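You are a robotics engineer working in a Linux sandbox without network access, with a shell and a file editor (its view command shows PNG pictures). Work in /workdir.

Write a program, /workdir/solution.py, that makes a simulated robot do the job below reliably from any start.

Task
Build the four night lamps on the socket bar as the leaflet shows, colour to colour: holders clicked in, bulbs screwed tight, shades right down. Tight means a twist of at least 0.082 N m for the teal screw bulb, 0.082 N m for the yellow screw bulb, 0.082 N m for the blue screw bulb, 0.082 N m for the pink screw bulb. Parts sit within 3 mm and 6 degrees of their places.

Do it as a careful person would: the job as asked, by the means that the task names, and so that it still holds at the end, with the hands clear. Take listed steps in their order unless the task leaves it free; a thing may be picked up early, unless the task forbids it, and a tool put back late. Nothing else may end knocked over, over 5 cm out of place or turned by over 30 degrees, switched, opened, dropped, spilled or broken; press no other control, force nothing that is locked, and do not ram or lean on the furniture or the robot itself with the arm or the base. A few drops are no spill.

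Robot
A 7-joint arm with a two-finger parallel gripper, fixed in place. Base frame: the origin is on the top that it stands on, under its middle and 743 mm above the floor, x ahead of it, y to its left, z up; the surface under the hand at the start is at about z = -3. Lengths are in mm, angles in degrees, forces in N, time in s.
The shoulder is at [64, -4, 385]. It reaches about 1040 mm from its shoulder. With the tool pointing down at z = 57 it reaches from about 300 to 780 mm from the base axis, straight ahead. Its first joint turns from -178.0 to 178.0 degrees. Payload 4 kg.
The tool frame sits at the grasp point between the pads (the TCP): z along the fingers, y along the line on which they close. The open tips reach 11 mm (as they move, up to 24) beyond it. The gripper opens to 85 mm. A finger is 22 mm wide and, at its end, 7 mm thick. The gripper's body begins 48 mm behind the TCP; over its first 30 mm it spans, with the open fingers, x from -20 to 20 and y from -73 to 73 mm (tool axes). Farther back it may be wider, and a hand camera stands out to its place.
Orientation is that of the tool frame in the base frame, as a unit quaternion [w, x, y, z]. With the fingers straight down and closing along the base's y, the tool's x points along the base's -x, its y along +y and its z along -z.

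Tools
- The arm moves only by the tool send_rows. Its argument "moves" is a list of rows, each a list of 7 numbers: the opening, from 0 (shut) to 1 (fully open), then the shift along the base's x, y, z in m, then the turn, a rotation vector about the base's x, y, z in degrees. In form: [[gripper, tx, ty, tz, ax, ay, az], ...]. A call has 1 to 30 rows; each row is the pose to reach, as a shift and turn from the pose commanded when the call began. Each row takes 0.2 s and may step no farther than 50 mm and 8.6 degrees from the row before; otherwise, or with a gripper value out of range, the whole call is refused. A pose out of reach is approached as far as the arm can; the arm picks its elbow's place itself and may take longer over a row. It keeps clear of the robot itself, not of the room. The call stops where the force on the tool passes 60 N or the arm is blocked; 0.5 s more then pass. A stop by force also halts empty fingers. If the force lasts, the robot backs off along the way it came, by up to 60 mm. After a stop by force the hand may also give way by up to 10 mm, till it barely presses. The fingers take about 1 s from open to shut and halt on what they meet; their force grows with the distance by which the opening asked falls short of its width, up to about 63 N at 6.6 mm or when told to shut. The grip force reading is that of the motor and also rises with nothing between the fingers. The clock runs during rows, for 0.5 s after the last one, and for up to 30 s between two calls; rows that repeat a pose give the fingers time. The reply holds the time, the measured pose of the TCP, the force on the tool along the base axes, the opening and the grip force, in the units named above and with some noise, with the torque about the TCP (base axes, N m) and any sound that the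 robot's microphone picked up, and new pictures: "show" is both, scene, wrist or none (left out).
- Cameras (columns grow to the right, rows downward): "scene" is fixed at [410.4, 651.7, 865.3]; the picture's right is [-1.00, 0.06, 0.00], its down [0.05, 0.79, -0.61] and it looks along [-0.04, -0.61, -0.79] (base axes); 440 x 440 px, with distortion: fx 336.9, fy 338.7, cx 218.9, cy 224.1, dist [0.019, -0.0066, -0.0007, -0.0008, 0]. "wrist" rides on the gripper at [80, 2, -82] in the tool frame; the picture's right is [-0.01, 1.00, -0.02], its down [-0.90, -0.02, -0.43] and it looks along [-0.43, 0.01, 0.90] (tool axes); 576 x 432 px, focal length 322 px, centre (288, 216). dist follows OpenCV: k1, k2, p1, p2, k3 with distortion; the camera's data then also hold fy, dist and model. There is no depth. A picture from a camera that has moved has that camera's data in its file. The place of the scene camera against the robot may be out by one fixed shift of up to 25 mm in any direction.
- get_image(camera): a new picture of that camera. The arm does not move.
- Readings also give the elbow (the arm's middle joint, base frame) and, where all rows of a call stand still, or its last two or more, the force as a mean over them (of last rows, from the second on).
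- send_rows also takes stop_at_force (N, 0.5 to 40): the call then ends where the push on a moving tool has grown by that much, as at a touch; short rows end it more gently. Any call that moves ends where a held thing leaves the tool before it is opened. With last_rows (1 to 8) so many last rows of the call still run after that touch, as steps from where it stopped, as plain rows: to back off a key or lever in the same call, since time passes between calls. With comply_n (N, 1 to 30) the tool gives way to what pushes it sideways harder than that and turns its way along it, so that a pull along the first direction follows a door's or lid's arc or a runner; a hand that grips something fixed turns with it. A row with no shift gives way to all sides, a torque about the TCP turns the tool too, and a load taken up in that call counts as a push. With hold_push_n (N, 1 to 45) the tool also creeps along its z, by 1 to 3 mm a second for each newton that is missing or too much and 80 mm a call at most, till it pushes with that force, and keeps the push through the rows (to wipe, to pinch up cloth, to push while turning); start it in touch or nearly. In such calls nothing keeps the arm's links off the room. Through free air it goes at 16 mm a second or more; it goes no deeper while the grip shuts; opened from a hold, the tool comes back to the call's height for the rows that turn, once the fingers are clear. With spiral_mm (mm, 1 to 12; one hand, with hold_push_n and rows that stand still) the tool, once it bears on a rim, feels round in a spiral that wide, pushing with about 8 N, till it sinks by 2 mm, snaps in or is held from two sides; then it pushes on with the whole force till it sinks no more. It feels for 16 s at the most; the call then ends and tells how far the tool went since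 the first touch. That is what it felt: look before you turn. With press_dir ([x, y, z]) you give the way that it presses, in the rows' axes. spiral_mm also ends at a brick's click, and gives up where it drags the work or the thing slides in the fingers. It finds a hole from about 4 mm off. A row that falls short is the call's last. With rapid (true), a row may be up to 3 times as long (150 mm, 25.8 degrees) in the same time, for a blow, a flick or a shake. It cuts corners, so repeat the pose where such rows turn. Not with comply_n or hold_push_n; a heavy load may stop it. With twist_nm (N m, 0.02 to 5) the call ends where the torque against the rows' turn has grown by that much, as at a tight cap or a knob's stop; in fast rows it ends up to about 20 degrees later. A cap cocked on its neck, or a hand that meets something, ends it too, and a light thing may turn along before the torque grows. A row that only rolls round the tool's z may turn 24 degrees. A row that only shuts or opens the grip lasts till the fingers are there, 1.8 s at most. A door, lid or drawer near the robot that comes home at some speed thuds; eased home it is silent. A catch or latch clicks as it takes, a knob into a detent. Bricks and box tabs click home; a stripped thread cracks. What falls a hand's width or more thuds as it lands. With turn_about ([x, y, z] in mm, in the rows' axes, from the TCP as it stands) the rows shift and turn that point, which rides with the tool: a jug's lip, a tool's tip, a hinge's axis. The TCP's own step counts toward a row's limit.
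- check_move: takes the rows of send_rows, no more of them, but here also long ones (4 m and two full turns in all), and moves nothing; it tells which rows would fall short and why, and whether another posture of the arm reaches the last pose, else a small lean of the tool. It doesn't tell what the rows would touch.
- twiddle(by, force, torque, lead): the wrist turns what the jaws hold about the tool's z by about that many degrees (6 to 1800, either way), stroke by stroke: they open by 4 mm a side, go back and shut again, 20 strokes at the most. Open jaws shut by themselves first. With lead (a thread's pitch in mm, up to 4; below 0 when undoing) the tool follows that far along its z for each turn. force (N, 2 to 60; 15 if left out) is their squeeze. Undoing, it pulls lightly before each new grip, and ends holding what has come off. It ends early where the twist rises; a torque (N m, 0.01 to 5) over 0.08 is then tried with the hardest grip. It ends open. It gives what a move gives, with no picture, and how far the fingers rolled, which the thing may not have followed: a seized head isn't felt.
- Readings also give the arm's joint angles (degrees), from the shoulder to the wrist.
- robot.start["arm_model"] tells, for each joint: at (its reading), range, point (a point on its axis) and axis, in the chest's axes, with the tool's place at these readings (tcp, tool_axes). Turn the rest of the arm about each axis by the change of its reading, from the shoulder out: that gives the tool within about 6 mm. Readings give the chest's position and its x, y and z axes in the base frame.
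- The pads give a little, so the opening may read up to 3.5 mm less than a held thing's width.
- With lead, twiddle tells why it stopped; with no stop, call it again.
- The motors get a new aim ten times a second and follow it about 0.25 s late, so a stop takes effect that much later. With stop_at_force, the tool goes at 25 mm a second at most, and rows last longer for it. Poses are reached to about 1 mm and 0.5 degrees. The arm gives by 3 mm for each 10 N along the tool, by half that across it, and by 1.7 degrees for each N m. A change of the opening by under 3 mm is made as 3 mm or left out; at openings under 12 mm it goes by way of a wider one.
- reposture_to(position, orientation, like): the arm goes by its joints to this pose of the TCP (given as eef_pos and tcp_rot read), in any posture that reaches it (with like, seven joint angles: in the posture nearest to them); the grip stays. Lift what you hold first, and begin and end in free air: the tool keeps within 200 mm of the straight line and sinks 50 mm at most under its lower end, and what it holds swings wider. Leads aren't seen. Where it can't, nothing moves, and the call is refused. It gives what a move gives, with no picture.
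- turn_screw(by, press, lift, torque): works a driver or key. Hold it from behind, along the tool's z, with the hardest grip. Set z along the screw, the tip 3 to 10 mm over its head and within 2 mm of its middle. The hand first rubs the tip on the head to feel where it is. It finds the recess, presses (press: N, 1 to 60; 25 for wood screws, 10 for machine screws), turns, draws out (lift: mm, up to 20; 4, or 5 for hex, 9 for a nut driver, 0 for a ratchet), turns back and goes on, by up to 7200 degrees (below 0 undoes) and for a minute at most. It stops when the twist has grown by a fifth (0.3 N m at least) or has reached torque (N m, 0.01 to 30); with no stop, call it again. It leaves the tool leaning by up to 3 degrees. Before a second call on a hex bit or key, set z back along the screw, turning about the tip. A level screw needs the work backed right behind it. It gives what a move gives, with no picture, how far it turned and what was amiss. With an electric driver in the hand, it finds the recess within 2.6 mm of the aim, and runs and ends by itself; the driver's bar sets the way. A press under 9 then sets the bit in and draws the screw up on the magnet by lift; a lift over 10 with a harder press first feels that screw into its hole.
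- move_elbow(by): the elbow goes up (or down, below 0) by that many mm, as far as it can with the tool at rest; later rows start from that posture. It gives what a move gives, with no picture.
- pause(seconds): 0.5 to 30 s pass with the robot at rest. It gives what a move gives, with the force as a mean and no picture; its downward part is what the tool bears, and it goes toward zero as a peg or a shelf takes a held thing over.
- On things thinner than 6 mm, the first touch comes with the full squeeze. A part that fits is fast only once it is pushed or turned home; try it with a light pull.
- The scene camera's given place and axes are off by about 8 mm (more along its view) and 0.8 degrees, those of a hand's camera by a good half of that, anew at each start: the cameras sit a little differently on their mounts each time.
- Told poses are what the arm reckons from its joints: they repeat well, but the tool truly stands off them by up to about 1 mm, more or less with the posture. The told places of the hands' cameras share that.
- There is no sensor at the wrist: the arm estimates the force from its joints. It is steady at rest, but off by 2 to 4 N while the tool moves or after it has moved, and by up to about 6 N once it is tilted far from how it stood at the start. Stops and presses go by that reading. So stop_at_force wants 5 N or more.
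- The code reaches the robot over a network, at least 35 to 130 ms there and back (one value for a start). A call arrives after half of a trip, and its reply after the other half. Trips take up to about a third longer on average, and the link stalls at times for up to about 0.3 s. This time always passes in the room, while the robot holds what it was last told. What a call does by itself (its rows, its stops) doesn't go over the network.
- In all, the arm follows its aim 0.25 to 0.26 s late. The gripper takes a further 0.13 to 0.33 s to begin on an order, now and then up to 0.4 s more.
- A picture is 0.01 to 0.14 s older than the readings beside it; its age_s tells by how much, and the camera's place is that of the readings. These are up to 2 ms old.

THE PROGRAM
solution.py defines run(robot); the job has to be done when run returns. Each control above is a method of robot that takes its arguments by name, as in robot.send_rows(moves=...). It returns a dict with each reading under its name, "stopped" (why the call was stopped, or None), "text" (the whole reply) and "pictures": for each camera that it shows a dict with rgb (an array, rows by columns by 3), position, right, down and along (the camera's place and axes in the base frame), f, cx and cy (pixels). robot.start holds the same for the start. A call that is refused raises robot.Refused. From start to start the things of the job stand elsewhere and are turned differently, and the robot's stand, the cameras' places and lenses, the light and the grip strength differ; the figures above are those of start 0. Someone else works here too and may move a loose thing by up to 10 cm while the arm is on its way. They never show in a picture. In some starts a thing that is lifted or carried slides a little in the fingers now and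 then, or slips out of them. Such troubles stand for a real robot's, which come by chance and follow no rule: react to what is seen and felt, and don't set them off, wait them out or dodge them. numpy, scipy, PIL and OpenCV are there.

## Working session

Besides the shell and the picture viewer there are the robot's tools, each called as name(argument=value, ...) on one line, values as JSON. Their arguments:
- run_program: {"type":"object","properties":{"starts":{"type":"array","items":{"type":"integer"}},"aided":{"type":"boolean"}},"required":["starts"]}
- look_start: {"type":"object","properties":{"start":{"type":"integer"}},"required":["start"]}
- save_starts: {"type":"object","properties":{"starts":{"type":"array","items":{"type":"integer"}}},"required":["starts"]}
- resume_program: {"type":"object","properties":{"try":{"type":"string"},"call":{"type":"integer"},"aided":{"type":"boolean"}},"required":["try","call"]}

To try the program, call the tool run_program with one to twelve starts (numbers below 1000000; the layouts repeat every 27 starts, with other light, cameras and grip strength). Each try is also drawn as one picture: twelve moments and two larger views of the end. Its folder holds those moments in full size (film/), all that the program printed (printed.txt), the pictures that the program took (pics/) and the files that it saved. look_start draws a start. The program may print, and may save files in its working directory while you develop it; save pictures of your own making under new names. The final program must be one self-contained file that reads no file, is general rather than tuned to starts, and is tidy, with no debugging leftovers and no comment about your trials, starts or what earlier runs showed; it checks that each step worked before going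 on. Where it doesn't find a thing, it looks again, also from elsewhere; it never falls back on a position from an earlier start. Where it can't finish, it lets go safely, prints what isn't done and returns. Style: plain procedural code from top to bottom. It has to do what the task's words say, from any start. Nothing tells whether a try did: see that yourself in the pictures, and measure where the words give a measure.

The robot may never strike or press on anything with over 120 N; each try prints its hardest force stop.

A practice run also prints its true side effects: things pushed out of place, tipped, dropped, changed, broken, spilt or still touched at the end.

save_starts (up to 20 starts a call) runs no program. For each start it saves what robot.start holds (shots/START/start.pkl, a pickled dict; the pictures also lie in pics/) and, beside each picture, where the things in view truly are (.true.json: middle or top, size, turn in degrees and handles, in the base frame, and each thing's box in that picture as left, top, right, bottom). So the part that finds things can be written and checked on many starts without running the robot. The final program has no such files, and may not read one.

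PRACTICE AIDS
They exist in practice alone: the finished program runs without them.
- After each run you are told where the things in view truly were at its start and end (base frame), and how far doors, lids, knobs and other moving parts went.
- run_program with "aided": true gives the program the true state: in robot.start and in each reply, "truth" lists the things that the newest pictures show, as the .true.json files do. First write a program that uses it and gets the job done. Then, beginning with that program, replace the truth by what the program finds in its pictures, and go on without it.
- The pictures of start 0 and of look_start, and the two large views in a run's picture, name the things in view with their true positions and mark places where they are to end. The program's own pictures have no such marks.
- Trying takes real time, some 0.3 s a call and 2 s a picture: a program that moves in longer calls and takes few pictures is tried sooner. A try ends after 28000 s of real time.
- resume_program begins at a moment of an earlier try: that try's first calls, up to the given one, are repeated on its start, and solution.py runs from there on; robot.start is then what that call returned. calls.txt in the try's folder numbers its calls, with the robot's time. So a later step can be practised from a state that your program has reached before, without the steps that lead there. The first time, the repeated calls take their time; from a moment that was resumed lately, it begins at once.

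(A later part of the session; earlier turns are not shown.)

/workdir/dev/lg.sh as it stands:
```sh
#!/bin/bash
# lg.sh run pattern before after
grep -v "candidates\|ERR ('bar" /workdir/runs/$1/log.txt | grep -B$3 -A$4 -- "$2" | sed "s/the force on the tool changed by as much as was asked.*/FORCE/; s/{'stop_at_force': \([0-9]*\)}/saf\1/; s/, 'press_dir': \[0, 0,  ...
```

View /workdir/view/m1.png

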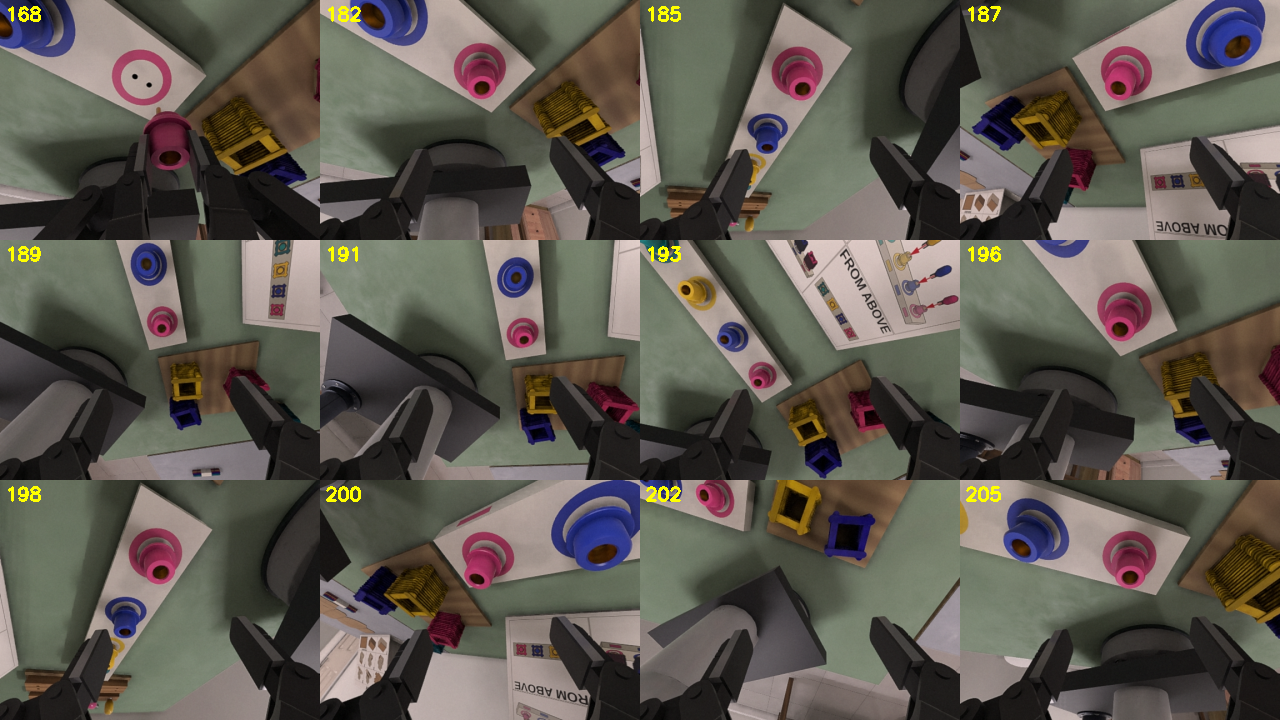

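```bash
cd /workdir && wc -l src/* && cat src/45_looking.py
```

```text
  127 src/10_base.py
   86 src/15_things.py
  191 src/20_sight.py
  241 src/25_finding.py
  275 src/30_space.py
  170 src/40_motion.py
  236 src/45_looking.py
  195 src/50_grips.py
  396 src/60_job.py
 1917 total
# ---------------------------------------------------------------- looking

SIGHTS = np.array([UP] + [turn(slant * heading(a)) @ UP for slant in (14, 28, 42) for a in range(0, 360, 30)])


def picture(w):
    reply = w["robot"].get_image(camera="wrist")
    KEEP(w, reply)  #DEV
    return develop(w, as_shot(w, reply["pictures"]["wrist"]))


def viewpoints(w, target, directions, dislikes, span):
    """Tool poses that show a point from one of some directions, the best first."""
    spins = np.array([turn(UP * spin) @ FINGERS_DOWN @ swing((-0.25, 0, 1), UP) for spin in range(0, 360, 20)])
    tools = np.tile(np.eye(4), (4, len(directions), len(spins), 1, 1))
    extras = np.array([0, 35, 80, 150])[:, None, None]
    tools[..., :3, :3] = np.array([swing(UP, direction) for direction in directions])[:, None] @ spins
    tools[..., :3, 3] = target + directions[:, None] * (span + extras[..., None]) - tools[..., :3, :3] @ w["mount"][:3, 3]
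    change = np.linalg.norm(tools[..., :3, :3] - w["aim"][:3, :3], axis=(-2, -1))
    costs = extras / 30 + dislikes[:, None] + change / 2 + (angle_between(tools[..., :3, 2], -UP) / 40) ** 2
    tools = tools.reshape(-1, 4, 4)
    costs = costs.ravel() + strain(tools)
    tools = tools[np.argsort(costs)[:min(600, np.isfinite(costs).sum())]]
    return tools[total_room(w, tools, WIDE, surroundings(w)) > 18]


def view(w, target, dislikes, span):
    """Goes to look at a point and returns the picture. The dislikes weigh the SIGHTS against each other."""
    for _ in range(2):
        for tool in viewpoints(w, target, SIGHTS, dislikes, span)[:50:7]:
            if way_to(w, tool, max(w["gap"], w["opening"])) and get_to(w, tool):
                if not w["held"] and w["opening"] < WIDE:
                    set_opening(w, WIDE)
                return picture(w)
        unwind(w, pose(target))
    raise Setback("no place to look from")


def look_around(w, thing, target, count, slant):
    """Close pictures of a point from different sides, with as little in the way as can be."""
    around = target + np.array([14 * heading(a) for a in range(0, 360, 60)])
    in_the_way = screened(around, target + 170 * SIGHTS[:, None], surroundings(w, [(kind, thing[1]) for kind in KINDS]))
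    dislikes = np.abs(angle_between(SIGHTS, UP) - slant) / 8 + 6 * in_the_way.mean(axis=1)
    shots = []
    for _ in range(count):
        shots.append(view(w, target, dislikes, 210 if thing[0] == "shade" else 170))
        dislikes = dislikes + np.maximum(0, 45 - angle_between(SIGHTS, camera(w, shots[-1])[:3, 3] - target)) / 6
    return shots


def survey(w, variation=0):
    """Pictures of the whole work area from high up."""
    shots = []
    for sweep, spin in [(70, -50), (45, -30), (50, 15), (78, 55)] + [(sweep, 70) for sweep in range(56, -77, -22)]:
        lean = 10 * heading(spin - 40 * variation)
        tool = from_polar((sweep - 6 * variation, 350, 410, lean[1], -8 - lean[0], spin - 40 * variation))
        travel(w, tool, None if w["held"] else WIDE)
        shots.append(picture(w))
    return shots


def take_stock(w, shots):
    """Notes where the table, the leaflet, the rack and the parts are."""
    w["table"] = w["at"][BAR][2, 3] - BAR_HEIGHT * w["scale"]
    for shot in shots:
        develop(w, shot)
    map_table(w, shots)
    w["at"][RACK], w["leaflet"] = find_rack(w, shots), find_leaflet(w, shots)
    w["fixtures"] = [block(pose(w["table"] * UP), (-2000, -2000, -500), (2000, 2000, 0)), w["leaflet"], *walls(w), *stand()]
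    for colour in w["order"]:
        note_parts(w, shots, colour)


def note_parts(w, shots, colour):
    """Notes where one colour's parts are. Holder and bulb look alike from afar, so each gets first choice in turn."""
    others, trials = {thing: frame for thing, frame in w["at"].items() if thing[1] != colour}, []
    for kinds in (("shade", "holder", "bulb"), ("shade", "bulb", "holder")):
        w["at"], total = dict(others), 0.0
        for kind in kinds:
            for frame, agreement in candidates(w, shots, (kind, colour))[:1]:
                w["at"][kind, colour] = frame
                total += agreement
        trials.append((total, w["at"]))
    LOG(w, "parts", colour, [round(float(total), 2) for total, _ in trials])  #DEV
    w["at"] = max(trials, key=lambda trial: trial[0])[1]


def get_bearings(w, variation):
    """Finds everything, and measures the camera's place on the hand by the rings on the bar."""
    shots = survey(w, variation)
    pixels = np.vstack([shot["raw"][::3, ::3].reshape(-1, 3) for shot in shots])
    pixels = pixels[pixels.max(axis=1) < 250]
    w["white"] = np.median(pixels[pixels.min(axis=1) >= np.percentile(pixels.min(axis=1), 92)], axis=0)
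    views = [(shot, develop(w, shot)["labels"]) for shot in shots]
    bar, w["scale"], w["order"] = find_bar(w, shots)
    w["at"][BAR] = bar = fit(w, views, BAR, bar, CALIBRATING, (14, 8, 4, 0, 0))[0]
    take_stock(w, shots)
    far = -np.sign(bar[:3, 0] @ (SHOULDER - bar[:3, 3]))
    for along, lean_x, lean_y in ((100, 0.5, 0), (0, -0.45, 0.1), (50, 0, 0.4), (90, 0, -0.4), (-60, 0, 0)):
        direction = bar[:3, :3] @ (far * lean_x, lean_y, 1)
        shot = view(w, place(bar, (far * along, 0, 0)), angle_between(SIGHTS, direction) / 6, 170)
        views.append((shot, shot["labels"]))
    w["at"][BAR], agreement = fit(w, views, BAR, bar, CALIBRATING, (12, 10, 8, 6, 4, 0, 0))
    LOG(w, "calibrated", agreement, w["scale"], (inverse(w["told mount"]) @ w["mount"])[:3, 3]); ERR(w, BAR)  #DEV
    if agreement < 0.55:
        raise Setback("the pictures of the bar do not agree")
    take_stock(w, shots)


def follow_bar(w, shots, guess=None):
    """The bar lies loose: measures it anew and moves what stands on it along. Tells whether it was seen."""
    before = w["at"][BAR]
    guess = before if guess is None else guess
    guess = shifted(guess, (w["table"] + BAR_HEIGHT * w["scale"] - guess[2, 3]) * UP)
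    bar, agreement = fit(w, [(shot, labels_for(w, shot, BAR)) for shot in shots], BAR, guess, (5, 5, 0.3, 0, 0, 2))
    LOG(w, "bar", agreement, (bar - before)[:3, 3], turn_between(before, bar)[2]); ERR(w, BAR, bar)  #DEV
    if agreement < 0.28:
        return False
    for thing in [thing for thing in w["at"] if thing[0] in KINDS and at_socket(w, thing)]:
        w["at"][thing] = bar @ inverse(before) @ w["at"][thing]
    w["at"][BAR] = bar
    return True


def find_bar_again(w, point):
    """Looks for the bar from above a point and, if it is not there, over the whole table."""
    if not follow_bar(w, [view(w, point, angle_between(SIGHTS, UP) / 10, 260)]):
        shots = survey(w)
        bar, _, order = find_bar(w, shots)
        if not follow_bar(w, shots, bar @ pose(rotation=turn(UP * 180 * (order != w["order"])))):
            raise Setback("the socket bar is not where it was")


def home(w, thing):
    return shifted(socket(w, thing[1]), HOME[thing[0]] * w["scale"] * UP)


def at_socket(w, thing, frame=None):
    offset = inverse(home(w, thing)) @ (w["at"][thing] if frame is None else frame)
    return np.hypot(*offset[:2, 3]) < 7 and abs(offset[2, 3]) < 11 and angle_between(offset[:3, 2], UP) < 15


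def search(w, thing):
    """Yields points where a part may be: where it was, then what shows from higher up, farther and farther off.

    A holder that shows nowhere may have been taken for its bulb, so that bulb's place comes last.
    """
    last, bulb = w["at"].get(thing, w["at"][BAR])[:3, 3], ("bulb", thing[1])
    if thing in w["at"]:
        yield last
    corners = np.pad(w["table edge"], ((0, 0), (0, 1)))
    sides = [np.outer(np.arange(100, np.linalg.norm(side), 210), unit(side)) for side in corners[[1, 3]] - corners[0]]
    targets = [corners[0] + a + b for a in sides[0] for b in sides[1]] + [last * (1, 1, 0)]
    for target in sorted(targets, key=lambda target: np.linalg.norm(target - last)):
        try:
            shot = view(w, target, angle_between(SIGHTS, UP) / 20, 330)
        except Setback:
            unwind(w, w["aim"])
            continue
        for frame, _ in candidates(w, [shot], thing)[:2]:
            yield frame[:3, 3]
    if thing[0] == "holder" and bulb in w["at"]:
        mistaken, w["at"][bulb] = w["at"][bulb], pose(last)
        yield mistaken[:3, 3]
        w["at"][bulb] = mistaken


def settled(w, shots, thing, frame):
    """Adds what an outline does not tell: a part's height in the rack, a holder's pins and a shade's top end."""
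    kind, rack, upright = thing[0], w["at"][RACK], angle_between(frame[:3, 2], UP) < 10
    if kind != "shade" and upright:
        lift = in_rack(w, thing, frame) * (w["table"] + IN_RACK[kind] * w["scale"] - frame[2, 3])
        beneath = w["at"][BAR] if distance(frame, home(w, thing)) < 25 else rack
        return pose(frame[:3, 3] + lift * UP, swing(UP, frame[:3, 2]) @ beneath[:3, :3])
    if kind == "bulb":
        return frame
    if not upright:
        towards_foot = unit(UP - 0.7 * frame[:3, 2] * (1, 1, 0))
        shots = shots + [view(w, frame[:3, 3], angle_between(SIGHTS, towards_foot) / 8, 170)]
    return with_pins(w, shots, frame) if kind == "holder" else right_way_up(w, shots, thing, frame)


def check_at_socket(w, thing):
    """Measures how a part sits on its lamp. Tells whether it is there: seen, or else felt to be fast."""
    leeway = (3, 3, 5, 2, 2, 5) if thing[0] == "shade" else (1, 1, 5, 0.3, 0.3, 0)
    for _ in range(2):
        shots = look_around(w, thing, w["at"][thing][:3, 3], 2, 42)
        bar_seen = follow_bar(w, shots)
        frame, agreement = fit(w, [(shot, labels_for(w, shot, thing)) for shot in shots], thing, w["at"][thing], leeway)
        LOG(w, "seated", thing, agreement, (inverse(home(w, thing)) @ frame)[:3, 3]); ERR(w, thing, frame)  #DEV
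        if agreement > 0.4:
            w["at"][thing] = frame
            return True
        if bar_seen:
            break
        find_bar_again(w, w["at"][BAR][:3, 3])
    if thing in w["fast"]:
        w["at"][thing] = home(w, thing)
    return thing in w["fast"]


def inspect(w, thing):
    """Looks closely at a part, wherever it is, and notes its pose and its neighbours'. Tells whether it was found."""
    if thing in w["at"] and at_socket(w, thing) and check_at_socket(w, thing):
        return True
    for point in search(w, thing):
        for _ in range(3):
            shots = look_around(w, thing, point, 3, 28)
            found = candidates(w, shots, thing)
            if found and found[0][1] > CONVINCING[thing[0]] and np.linalg.norm(found[0][0][:3, 3] - point) < 45:
                note_neighbours(w, shots, point)
                w["at"][thing] = settled(w, shots, thing, found[0][0])
                ERR(w, thing)  #DEV
                return True
            found = candidates(w, shots[-1:], thing)
            if not found or np.linalg.norm(found[0][0][:3, 3] - point) < 10:
                break
            point = found[0][0][:3, 3]
    w["at"].pop(thing, None)
    print("%s: it is nowhere to be seen" % name(thing))
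    return False


def note_neighbours(w, shots, point):
    """Updates the rack and the loose parts that show near a point."""
    if np.linalg.norm(w["at"][RACK][:3, 3] - point) < 200:
        rack, agreement = fit(w, [(shot, labels_for(w, shot, RACK)) for shot in shots], RACK, w["at"][RACK], FLAT)
        if agreement > 0.45:
            w["at"][RACK] = rack
    for thing in itertools.product(KINDS, w["order"]):
        if thing not in w["at"] or not at_socket(w, thing):
            for frame, agreement in candidates(w, shots, thing)[:1]:
                if agreement > 0.7 and np.linalg.norm(frame[:3, 3] - point) < 130:
                    w["at"][thing] = frame
```

```bash
cd /workdir && cat src/60_job.py
```

```text
# ---------------------------------------------------------------- handling the parts

def take(w, thing, pick, width, opening):
    """Grips a part, after a last look that it is still there, and lifts it."""
    frame = w["at"][thing]
    w["failed picks"].append(pick)
    travel(w, shifted(pick, way_in(frame, pick)), opening, [pick])
    shot = picture(w)
    seen, agreement = fit(w, [(shot, labels_for(w, shot, thing))], thing, frame, (1, 1, 0.2, 0, 0, 0), (4, 0, 0))
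    LOG(w, "last look", agreement, (seen - frame)[:3, 3]); ERR(w, thing)  #DEV
    if agreement < 0.27 or distance(seen, frame) > 3:
        raise Setback("it has moved")
    reply = slide(w, pick, 5, stop_at_force=12)
    if reply["stopped"] and distance(w["tool"], pick) > 2:
        raise Setback("the fingers met something")
    unloaded = min(w["force"][2] - 2, 0)
    set_opening(w, width - SQUEEZE[thing[0]])
    send(w, [w["aim"]])
    if not width - 4 < w["gap"] < width + 3.5:
        raise Setback("the fingers did not close on it squarely")
    hold(w, thing, shifted(inverse(pick) @ frame, (inverse(w["tool"]) @ pick)[:3, 3] * (1, 0, 1)))
    stopped = slide(w, shifted(w["aim"], APPROACH * UP), 8)["stopped"]
    if not is_holding(w):
        raise Setback("it slipped out of the fingers")
    if stopped or w["force"][2] < unloaded - 6:
        slide(w, pick, 5, stop_at_force=20)
        let_go(w, opening)
        raise Setback("it did not come up freely")
    agree(w)
    w["failed picks"].pop()


def hold(w, thing, in_hand):
    """Notes that the fingers hold a part, and how."""
    w["held"], w["in_hand"], w["as gripped"], w["down at pick"] = thing, in_hand, in_hand, -w["tool"][2, :3]


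def let_go(w, opening, rise=APPROACH):
    """Opens the fingers where they are and draws them up."""
    if w["held"]:
        w["at"][w["held"]], w["held"] = w["tool"] @ w["in_hand"], None
    set_opening(w, min(opening, WIDE))
    agree(w)
    slide(w, shifted(w["aim"], rise * UP))
    agree(w)


def lay_down(w, put):
    """Sets the held part down on the table, by touch."""
    travel(w, shifted(put, 30 * UP), onward=[put])
    unloaded = w["force"]
    if slide(w, put, 3, stop_at_force=9)["stopped"]:
        ease_off(w, unloaded)
    let_go(w, w["gap"] + 10)


def put_aside(w):
    """Lays the held part on bare table, as nearly the way it would rest as the hand allows."""
    kind = w["held"][0]
    rotations = np.array([turn(UP * azimuth) @ turn((0, lean, 0)) @ FINGERS_DOWN @ w["in_hand"][:3, :3]
                          for azimuth in range(0, 360, 30) for lean in range(-64, 65, 2)])
    tilts = angle_between(rotations[:, :, 2], UP)
    toppling = np.abs(wrap(tilts, 90)) / 3 if kind == "shade" else np.abs(tilts - 97) / 12
    for spot in free_spots(w, w["held"]):
        puts = np.array([resting(w, kind, rotation, spot) for rotation in rotations]) @ inverse(w["in_hand"])
        costs = toppling + hardship(w, puts, 30 * UP, w["gap"], w["gap"] + 10, surroundings(w))
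        for put in puts[np.argsort(costs)[:min(5, np.isfinite(costs).sum())]]:
            if way_to(w, shifted(put, 30 * UP), w["gap"], [put]):
                return lay_down(w, put)
    unwind(w, w["aim"])
    raise Setback("no place to lay it down")


def height_left(w):
    """How far the held part still is above its home."""
    return (w["tool"] @ w["in_hand"] - home(w, w["held"]))[2, 3]


def over_home(w, yaw, height):
    """The tool pose that has the held part so far above its home."""
    return home(w, w["held"]) @ pose(height * UP, turn(UP * yaw)) @ inverse(w["in_hand"])


def line_up(w, yaw):
    """Looks at the socket and at how the part sits in the fingers, then holds it just over the socket."""
    thing, clear = w["held"], CLEAR[w["held"][0]] * w["scale"]
    asides = np.array([far * heading(a) for far in (1, 30, 60) for a in range(0, 360, 45)])
    tools = shifted(np.tile(over_home(w, yaw, clear + 28), (len(asides), 1, 1)), asides)
    parts = (tools @ w["in_hand"])[:, :3, 3]
    sight = unit(parts[0] - (tools[0] @ w["mount"])[:3, 3])
    backdrop = np.linalg.norm(np.cross(socket(w, thing[1])[:3, 3] + 10 * UP - parts, sight), axis=1)
    costs = strain(tools) + np.linalg.norm(asides, axis=1) / 40 + np.maximum(0, 55 - backdrop) / 10
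    costs += 20 * (total_room(w, tools, w["gap"], surroundings(w)) < 8)
    for lookout in [*tools[np.argsort(costs)[:5]], over_home(w, yaw, max(70, clear + 28))]:
        if way_to(w, lookout, w["gap"], line(lookout, over_home(w, yaw, 0))):
            break
    travel(w, lookout, onward=line(lookout, over_home(w, yaw, 0)))
    shot = picture(w)
    sit_in_hand(w, shot)
    if not follow_bar(w, [shot]):
        find_bar_again(w, socket(w, thing[1])[:3, 3])
        travel(w, over_home(w, yaw, clear + 28), onward=[over_home(w, yaw, 0)])
    path = [w["aim"], over_home(w, yaw, clear + 24), over_home(w, yaw, clear + 6), over_home(w, yaw, 0)]
    others = surroundings(w, [(kind, thing[1]) for kind in KINDS])
    if arm_room(w, path[1:], w["gap"], others).min() < 1 or follow(w, w["joints"], path, 6) is None:
        raise Setback("it has slid too far in the fingers")
    if send(w, paced(path[:-1], 10))["stopped"]:
        raise Setback("it did not get over the socket")
    agree(w)


def sit_in_hand(w, shot):
    """A held part may slide or tip under its weight: checks by a picture how it sits, and notes a clear change."""
    thing, tool = w["held"], shot["tool"]
    downs = unit(np.array([w["down at pick"], -tool[2, :3]]) * (1, 0, 1))
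    across = unit(np.cross((0, 1, 0), (w["as gripped"] - w["mount"])[:3, 3]))
    lengths, tilts = np.r_[0, -5:-2, 2:21:0.5], (0, 8, -8, 15, -15, 23, -23)
    slides = lengths[:, None] * downs[:, None]
    plays = np.array([a * across + (0, b, 0) for a in (-0.8, 0, 0.8) for b in (-0.8, -0.4, 0, 0.4, 0.8)])
    holds = [w["as gripped"] @ pose(rotation=turn(tilt * w["as gripped"][1, :3])) for tilt in tilts]
    shifts = (slides[:, :, None] + plays) @ tool[:3, :3].T
    scores = np.array([edge_strength(w, shot, thing, tool @ hold, shifts).max(axis=-1) for hold in holds])
    scores *= (1 - np.abs(tilts) / 250)[:, None, None] * np.where(lengths < 0, 1 + lengths / 60, 1 - lengths / 300)
    scores[0, 0, 0] *= 1.11
    tilt, down, length = np.unravel_index(np.argmax(scores), scores.shape)
    w["in_hand"] = shifted(holds[tilt], slides[down, length])
    LOG(w, "in hand", scores[0, 0, 0], scores.max(), slides[down, length], tilts[tilt]); ERR(w, thing, tool @ w["in_hand"])  #DEV


def set_in(w, yaw):
    """Lowers the held part into its place, feeling for the way in, and lets go; a holder is pressed home first."""
    kind = w["held"][0]
    for twist, spiral in ((0, 4), (7, 4), (-7, 5), (14, 6), (-14, 6)) if kind == "holder" else ((0, 4), (0, 6), (0, 8)):
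        line_up(w, yaw + twist)
        unloaded, w["heard"] = w["force"], ""
        slide(w, over_home(w, yaw + twist, SET_DOWN[kind]), 4 if kind == "shade" else 2.5, stop_at_force=10)
        LOG(w, "lowered", height_left(w), w["force"] - unloaded)  #DEV
        if is_holding(w) and height_left(w) > INSIDE[kind] * w["scale"]:
            send(w, [w["aim"]] * 5, hold_push_n=12, spiral_mm=spiral, press_dir=[0, 0, -1])
            LOG(w, "spiralled", height_left(w), w["force"] - unloaded)  #DEV
        if not is_holding(w):
            raise Setback("it slipped out of the fingers")
        if kind == "holder" and height_left(w) < CLEAR[kind] * w["scale"] - 1.8:
            press(w)
        if height_left(w) < INSIDE[kind] * w["scale"] or w["held"] in w["fast"]:
            if kind == "shade":
                slide(w, over_home(w, yaw, -0.5), 1.5)
            ease_off(w, unloaded)
            let_go(w, w["gap"] + RELEASE[kind])
            return
        slide(w, shifted(w["aim"], (CLEAR[kind] * w["scale"] + 24 - height_left(w)) * UP), 6)
        agree(w)
    raise Setback("it does not go in")


def press(w):
    """Pushes the held holder down till it clicks."""
    for push in (25, 36, 45):
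        if "snap" not in w["heard"]:
            send(w, [w["aim"]] * 8, hold_push_n=push, press_dir=[0, 0, -1])
    LOG(w, "pressed", height_left(w), w["force"], w["heard"])  #DEV
    if "snap" in w["heard"]:
        w["fast"].add(w["held"])


def press_again(w, thing):
    """Takes a holder that stands in its socket by the neck and presses till it clicks, or is down and bears the push."""
    frame = w["at"][thing]
    plan = workable(w, frame, plans(w, thing, frame, frame, building_grips(w, "holder"), 1))
    if not plan:
        raise Setback("no room for the fingers")
    _, pick, _, width, opening = plan
    travel(w, shifted(pick, APPROACH * UP), opening, [pick])
    if slide(w, pick, 5, stop_at_force=12)["stopped"]:
        raise Setback("the fingers met something")
    unloaded, w["heard"] = w["force"], ""
    set_opening(w, width - SQUEEZE["holder"])
    hold(w, thing, inverse(w["tool"]) @ frame)
    press(w)
    if (w["force"] - unloaded)[2] > 38 and height_left(w) < 2:
        w["fast"].add(thing)
    ease_off(w, unloaded)
    let_go(w, opening)


def twist_on(w, point):
    """The torque that the tool bears about the upright through a point."""
    return w["reply"]["wrist_torque"][2] + np.cross(w["tool"][:3, 3] - point, w["force"])[2] / 1000


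def turn_bulb(w, axis, squeeze, angles, **options):
    """Grips the bulb, turns it on and lets go; it bears down meanwhile, lest the loose bar turn along.

    Returns the twist that the bulb put up at the end, or the limit if that stopped the turn.
    """
    width, start = WIDTH["bulb"] * w["scale"], w["aim"]
    set_opening(w, width - squeeze)
    send(w, [start] + [shifted(start, -BEARING_DOWN * UP)] * 2)
    if not is_holding(w, 0.7):
        raise Setback("the fingers did not close on it")
    idle = twist_on(w, axis)
    rows = [shifted(turned_about(start, axis, -UP * a), -(BEARING_DOWN + PITCH * a / 360) * UP) for a in angles]
    stopped = send(w, rows + rows[-1:] * 2, **options)["stopped"]
    if stopped and "torque" not in stopped:
        raise Setback("the turn was cut short (%s)" % stopped.split(";")[0])
    twist = twist_on(w, axis)
    set_opening(w, width + 9)
    send(w, [w["aim"]])
    LOG(w, "turned", angles[-1], squeeze, bool(stopped), twist - idle, twist - twist_on(w, axis))  #DEV
    return options["twist_nm"] if stopped else twist - max(idle, twist_on(w, axis))


def is_tight(w, axis):
    """Tries the bulb with short twists, and with a harder grip only if the fingers slip on it."""
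    start = w["aim"]
    for squeeze, angle in ((4.5, 2), (6.5, 3), (9, 4), (9, 5)):
        twist = turn_bulb(w, axis, squeeze, range(1, angle + 1))
        send(w, [start])
        if not 0.4 * TIGHT < twist < 2.3 * TIGHT:
            break
    return twist > 1.4 * TIGHT


def screw_in(w, thing):
    """Turns a bulb stroke by stroke, with a light grip, till it holds against ample twist twice running."""
    width, axis = WIDTH["bulb"] * w["scale"], home(w, thing)[:3, 3]
    for stroke in strokes(w, thing)[:20]:
        if way_to(w, shifted(stroke[0], APPROACH * UP), WIDE, stroke + stroke[::-1]):
            break
    else:
        raise Setback("no room to turn it")
    travel(w, shifted(stroke[0], APPROACH * UP), width + 16, stroke + stroke[::-1])
    if slide(w, stroke[0], 5, stop_at_force=12)["stopped"]:
        raise Setback("the fingers met something")
    step, turned = 0, 0
    while turned < 1800 and thing not in w["fast"]:
        twist = turn_bulb(w, axis, 3.2, np.arange(4, 5 * (len(stroke) - step) - 4, 4), twist_nm=0.2)
        reached = np.argmin([np.linalg.norm(turn_between(w["tool"], tool)) for tool in stroke])
        turned += 5 * max(reached - step, 6)
        step = reached if reached < len(stroke) - 6 else 0
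        send(w, paced([w["aim"], *stroke[step:reached + 1][::-1]], 10))
        if (twist > 0.6 * TIGHT or turned > 600) and all(is_tight(w, axis) for _ in range(2)):
            w["fast"].add(thing)
    let_go(w, width + 12)
    w["at"][thing] = home(w, thing)


def bring(w, thing):
    """Sets a loose part in its place or, if it lies too awkwardly, lays it down handier. Tells whether it can be gripped."""
    frame, detour = w["at"][thing], None
    choices = plans_to_build(w, thing, frame)
    direct = workable(w, frame, choices) or workable(w, frame, choices, at_rest(w, frame))
    if not direct or (direct[0] > 6 and thing not in w["laid"]):
        detour = plan_to_move(w, thing, direct[0] - 2.5 if direct else np.inf)
    if not direct and not detour:
        return False
    _, pick, put, width, opening = detour or direct
    take(w, thing, pick, width, opening)
    if detour:
        lay_down(w, put)
        w["laid"].add(thing)
    else:
        set_in(w, bearing((inverse(home(w, thing)) @ put @ w["in_hand"])[:3, 0]))
    return True


def nudge(w, thing):
    """Pushes a stray part a little way into the open. Tells whether there is a way to do that."""
    for start, end in [] if in_rack(w, thing, w["at"][thing]) else pushes(w, thing)[:8]:
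        if route(w, *at_rest(w, start), shifted(start, APPROACH * UP), SHUT, [start, end]):
            set_opening(w, SHUT)
            travel(w, shifted(start, APPROACH * UP), SHUT, [start, end])
            if not slide(w, start, 5, stop_at_force=10)["stopped"]:
                slide(w, end, 3, stop_at_force=10)
                w["at"][thing] = shifted(w["at"][thing], 0.8 * (w["aim"] - start)[:3, 3])
            let_go(w, SHUT)
            return True
    return False


def is_holding(w, margin=1.5):
    return w["gap"] > w["opening"] + margin


def recover(w):
    """After a setback: puts down what the fingers still hold, and gets them clear."""
    if w["held"] and is_holding(w):
        slide(w, raised(w["aim"], min(w["aim"][2, 3] + 30, w["table"] + 200)), 6)
        agree(w)
        sit_in_hand(w, picture(w))
        put_aside(w)
    elif w["held"]:
        fallen, w["held"] = w["held"], None
        w["at"][fallen] = pose((*w["tool"][:2, 3], w["table"] + 20), LYING[0])
    if w["gap"] < WIDE - 5 and w["tool"][2, 3] < w["table"] + 200:
        let_go(w, w["gap"] + 10 * is_holding(w, 0.7))
    unwind(w, w["aim"])
    w["upset"] = False


# ---------------------------------------------------------------- the job

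def is_built(w, thing):
    """Whether a part was last seen in its place and, unless it is a shade, was felt to be fast."""
    if thing not in w["at"]:
        return False
    offset = inverse(home(w, thing)) @ w["at"][thing]
    if thing[0] == "shade":
        sits = abs(wrap(bearing(offset[:3, 0]), 90)) < 4 and angle_between(offset[:3, 2], UP) < 4
    else:
        sits = thing in w["fast"]
    return sits and np.linalg.norm(offset[:3, 3]) < (2.0 if thing[0] == "shade" else 2.6)


def build(w, thing, rounds, may_nudge):
    """Looks at a part and does what it still needs, till it is seen to be built in."""
    for left in range(rounds, -1, -1):
        try:
            LOG(w, "=====", name(thing), left)  #DEV
            if w["upset"]:
                recover(w)
            if not inspect(w, thing) or is_built(w, thing) or not left:
                return
            w["fast"].discard(thing)
            straighten(w)
            if thing[0] == "shade" or not at_socket(w, thing):
                if not bring(w, thing) and not (may_nudge and nudge(w, thing)):
                    print("%s: there is no way to grip it just now" % name(thing))
                    return
            elif thing[0] == "holder":
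                press_again(w, thing)
            else:
                screw_in(w, thing)
        except w["setbacks"] as setback:
            print("%s: %s" % (name(thing), setback))
            LOG(w, "SETBACK", setback)  #DEV
            w["upset"] = True
        except Exception:  #DEV
            import traceback; LOG(w, "CRASH", traceback.format_exc()); w["upset"] = True; return  #DEV


def new_world(robot):
    """What is known before looking. A refused call, or a fit that fails on a poor picture, counts as a setback too."""
    w = {"robot": robot, "heard": "", "held": None, "opening": WIDE, "at": {}, "fast": set(), "scale": 1.0,
         "table": 0.0, "white": np.full(3, 200.0), "fixtures": stand(), "upset": False, "failed picks": [], "laid": set(),
         "setbacks": (Setback, robot.Refused, ValueError, cv2.error)}
    note(w, robot.start)
    w["aim"], w["chest"] = w["tool"], pose(robot.start["chest position"], np.transpose(robot.start["chest axes"]))
    w["mount"] = w["told mount"] = inverse(w["tool"]) @ camera_pose(robot.start["pictures"]["wrist"])
    return w


def find_the_work(w):
    """Gets the bearings, from other places if need be. Tells whether that worked."""
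    for variation in (0, 1, -0.5):
        try:
            leave_pole(w)
            get_bearings(w, variation)
            return True
        except w["setbacks"] as setback:
            print("looking round: %s" % setback)
            LOG(w, "SETBACK", setback)  #DEV
            w["at"], w["fixtures"], w["table"], w["mount"] = {}, stand(), 0.0, w["told mount"]
    return False


def stand_back(w):
    """Ends with empty fingers, high over the table."""
    for _ in range(3):
        try:
            return recover(w)
        except w["setbacks"] as setback:
            print("standing back: %s" % setback)
            LOG(w, "SETBACK", setback)  #DEV


def run(robot):
    w = new_world(robot)
    if not find_the_work(w):
        print("Not done: the socket bar and its parts were not found, so no lamp is built.")
        return
    for step, kind in enumerate(KINDS):
        ready = [(kind, colour) for colour in w["order"] if step == 0 or is_built(w, (KINDS[step - 1], colour))]
        ready.sort(key=lambda thing: w["at"].get(thing, pose())[2, 2] > 0.7)
        for may_nudge, thing in itertools.product((False, True, True), ready):
            if not is_built(w, thing):
                build(w, thing, 7, may_nudge)
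    for thing in ready:
        if is_built(w, thing):
            build(w, thing, 3, True)
    stand_back(w)
    undone = [name(thing) for thing in itertools.product(KINDS, w["order"]) if not is_built(w, thing)]
    FINAL(w)  #DEV
    print("Not done: " + ", ".join(undone) if undone else "All four lamps are built.")
```

```bash
cd /workdir && cat src/40_motion.py && bash dev/lg.sh 035_start1024 SETBACK 25 3
```

```text
# ---------------------------------------------------------------- moving

def note(w, reply):
    """Keeps the readings of a reply."""
    q = reply["tcp_rot"]
    w["tool"] = pose(reply["eef_pos"], Rotation.from_quat([q[1], q[2], q[3], q[0]]).as_matrix())
    w["gap"], w["joints"], w["reply"] = reply["finger_gap"], reply["joint angles"], reply
    w["force"] = np.array(reply["force"], float)
    w["heard"] += str(reply.get("heard", ""))
    return reply


def as_rows(w, poses):
    rows, before = [], np.zeros(3)
    for goal in poses:
        vector = turn_between(w["aim"], goal)
        before = min((vector, vector - 360 * unit(vector)), key=lambda choice: np.linalg.norm(choice - before))
        rows.append([float(np.clip(w["opening"] / WIDE, 0, 1)), *((goal - w["aim"])[:3, 3] / 1000).tolist(), *before.tolist()])
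    return rows


def send(w, poses, **options):
    """Runs through poses, one to a row, and keeps track of the commanded pose."""
    for first in range(0, len(poses), 30):
        batch = poses[first:first + 30]
        reply = note(w, w["robot"].send_rows(moves=as_rows(w, batch), **options))
        if reply["stopped"] or "hold_push_n" in options:
            w["aim"] = w["tool"]
            break
        w["aim"] = batch[-1]
    LOG(w, "send", len(poses), options)  #DEV
    return reply


def agree(w):
    """In free air the tool stands where it is commanded: evens out any drift between the two."""
    drifted = distance(w["aim"], w["tool"]) > 1.8 or np.linalg.norm(turn_between(w["aim"], w["tool"])) > 1
    w["aim"] = blend(w["aim"], w["tool"], 1.0 if drifted else 0.35)


def slide(w, goal, pace=12.0, **options):
    """Moves the tool along a straight line."""
    return send(w, paced([w["aim"], goal], pace) or [goal], **options)


def ease_off(w, unloaded):
    """Gives way to what presses on the tool, so that nothing springs when the fingers open."""
    for _ in range(4):
        push = w["force"] - unloaded
        if np.linalg.norm(push) < 6:
            break
        send(w, [shifted(w["aim"], 0.25 * push)] * 2)
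    w["aim"] = w["tool"]


def set_opening(w, opening):
    w["opening"] = opening
    return send(w, [w["aim"]])


def way_to(w, goal, gap, onward=(), slack=0):
    """The rows of a way from where the arm stands, or None."""
    found = route(w, w["aim"], w["joints"], goal, gap, onward, slack)
    return found and found[0]


def raise_elbow(w):
    note(w, w["robot"].move_elbow(by=300))
    LOG(w, "elbow", w["joints"], distance(w["aim"], w["tool"]))  #DEV


def drive(w, rows, onward=(), slack=0):
    """Follows a way through free air, with halts to see to the joints. Tells whether they let it get to the end."""
    while rows:
        track = follow(w, w["joints"], [*rows, *onward], slack + 8)
        if track is None:
            return False
        straight = np.abs(track[:, 5]) < 16
        halts = [is_askew(track[i]) or (straight[:i].any() and not straight[i]) for i in range(len(rows) - 1)]
        count = 1 + np.argmax(halts + [True])
        reply = send(w, rows[:count])
        LOG(w, "foreseen", track[count - 1].round()) if np.abs(track[count - 1] - w["joints"]).max() > 8 else 0  #DEV
        if reply["stopped"] or distance(w["tool"], w["aim"]) > 12 or np.linalg.norm(turn_between(w["tool"], w["aim"])) > 4:
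            w["aim"] = w["tool"]
            raise Setback("the arm did not get there (%s)" % (reply["stopped"] or "out of reach").split(";")[0])
        if is_askew(track[count - 1]) or is_askew(w["joints"]):
            raise_elbow(w)
        rows = rows[count:]
    agree(w)
    return True


def at_rest(w, near):
    """An easy pose high over the table on the side where a pose lies, and the joint angles that go with it."""
    sweep = float(np.clip(bearing(near[:3, 3] - SHOULDER), -60, 50))
    return from_polar((sweep, 320, w["table"] + 349, 0, -20, 0)), np.array([sweep, 6, 0, 114, 0, 40, 0])


def reposture(w, goal):
    """Takes the joints to other angles: in one go, else in steps, else with the arm folded on the way to make room."""
    shares = np.linspace(0, 1, 25)[:, None]
    for stride, fold in ((24, 0), (8, 0), (6, 0), (6, 10), (6, 20), (6, 28)):
        track = w["joints"] + shares * (goal - w["joints"]) + np.sin(np.pi * shares) * (0, -0.7 * fold, 0, fold, 0, 0, 0)
        tools = [arm_at(w, joints)[0] for joints in track]
        if total_room(w, tools[1:], w["gap"], surroundings(w)).min() > 15:
            with contextlib.suppress(w["robot"].Refused):
                for tool, joints in zip(tools[stride::stride], track[stride::stride]):
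                    quaternion = np.roll(Rotation.from_matrix(tool[:3, :3]).as_quat(), 1)
                    note(w, w["robot"].reposture_to(position=tool[:3, 3].tolist(), orientation=quaternion.tolist(),
                                                    like=joints.tolist()))
                    w["aim"] = w["tool"]
                    LOG(w, "reposture", stride, fold, w["joints"], joints.round(), w["tool"][:3, 3])  #DEV
                return
            LOG(w, "reposture refused")  #DEV


def unwind(w, near):
    """Takes the tool high over the table, turned as the joints allow, and gives the arm its easiest posture there."""
    for (side, slack), kept in itertools.product(((near, 0), (w["aim"], 12), (w["aim"], 360)), (6, 5, 3)):
        rest, joints = at_rest(w, side)
        goal = from_polar([*to_polar(rest)[:kept], *to_polar(w["aim"])[kept:]])
        rows = way_to(w, goal, max(w["gap"], w["opening"]), slack=slack)
        try:
            is_up = rows and drive(w, rows, slack=slack)
        except Setback:
            if w["reply"]["stopped"]:
                raise
            is_up = w["tool"][2, 3] > w["table"] + 280
        if is_up:
            LOG(w, "unwound", slack, kept)  #DEV
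            if np.abs(joints - w["joints"]).max() > 30:
                reposture(w, joints)
            return
    raise Setback("no free way up for the arm")


def leave_pole(w):
    """An arm that reaches round the robot's pole first swings away from it, on the level."""
    sweep, *others = to_polar(w["aim"])
    if sweep > 90 and send(w, paced(arc(w["aim"], from_polar([80, *others])), 25))["stopped"]:
        raise Setback("the arm was stopped")
    agree(w)


def get_to(w, goal, onward=()):
    """Takes the tool to a pose, in a posture from which it can go onward. Tells whether there was a way."""
    for attempt in range(4):
        rows = way_to(w, goal, max(w["gap"], w["opening"]), onward)
        if rows and drive(w, rows, onward):
            return True
        LOG(w, "replanning", bool(rows))  #DEV
        if not rows or attempt == 1:
            unwind(w, goal)
    return False


def travel(w, goal, opening=None, onward=()):
    w["opening"] = opening or w["opening"]
    if not get_to(w, goal, onward):
        raise Setback("no free way for the arm")


def straighten(w):
    """Brings the arm into a good posture for what comes next."""
    if is_askew(w["joints"], 20):
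        raise_elbow(w)
    if abs(w["joints"][2]) > 70 or abs(w["joints"][4]) > 110:
        unwind(w, w["aim"])


 . t2 n8 [141.6, 459.5, 306.2] e [ 0.6 -0.6 0.3] J [78, 26, -1, 90, 0, 62, 79] F [-2.0, 1.2, -1.0] T -0.01 g85.0 85.2 0.2 
 . t4 n20 [164.9, 447.7, 327.5] e [0. 0. 0.] J [81, 22, 5, 93, 0, 61, 54] F [1.1, 0.6, -1.3] T -0.02 g85.0 85.2 0.1 stopped in row 6: the arm was blocked (arm near the robot's 
 # [4|3|0|p0] foreseen [ 96. 7. 30. 102. 4. 58. -48.]
 # [4|3|0|p0] SETBACK the arm did not get there (stopped in row 6: the arm was blocked (arm near the robot's body))
 . t9 n22 [280.7, 329.8, 409.9] e [ 0.3 0.2 -0.1] J [82, 6, 20, 100, 7, 64, -90] F [-1.5, 1.3, -1.6] T -0.08 g85.0 85.2 0.0 
 # [9|6|0|p0] foreseen [ 98. 7. 39. 101. 5. 65. -88.]
 . t11 n7 [410.5, 218.8, 409.7] e [-0.5 -0.8 -0.3] J [69, 6, 34, 101, 5, 60, -68] F [-0.8, 1.3, -1.5] T -0.11 g85.0 85.2 0.0 
```

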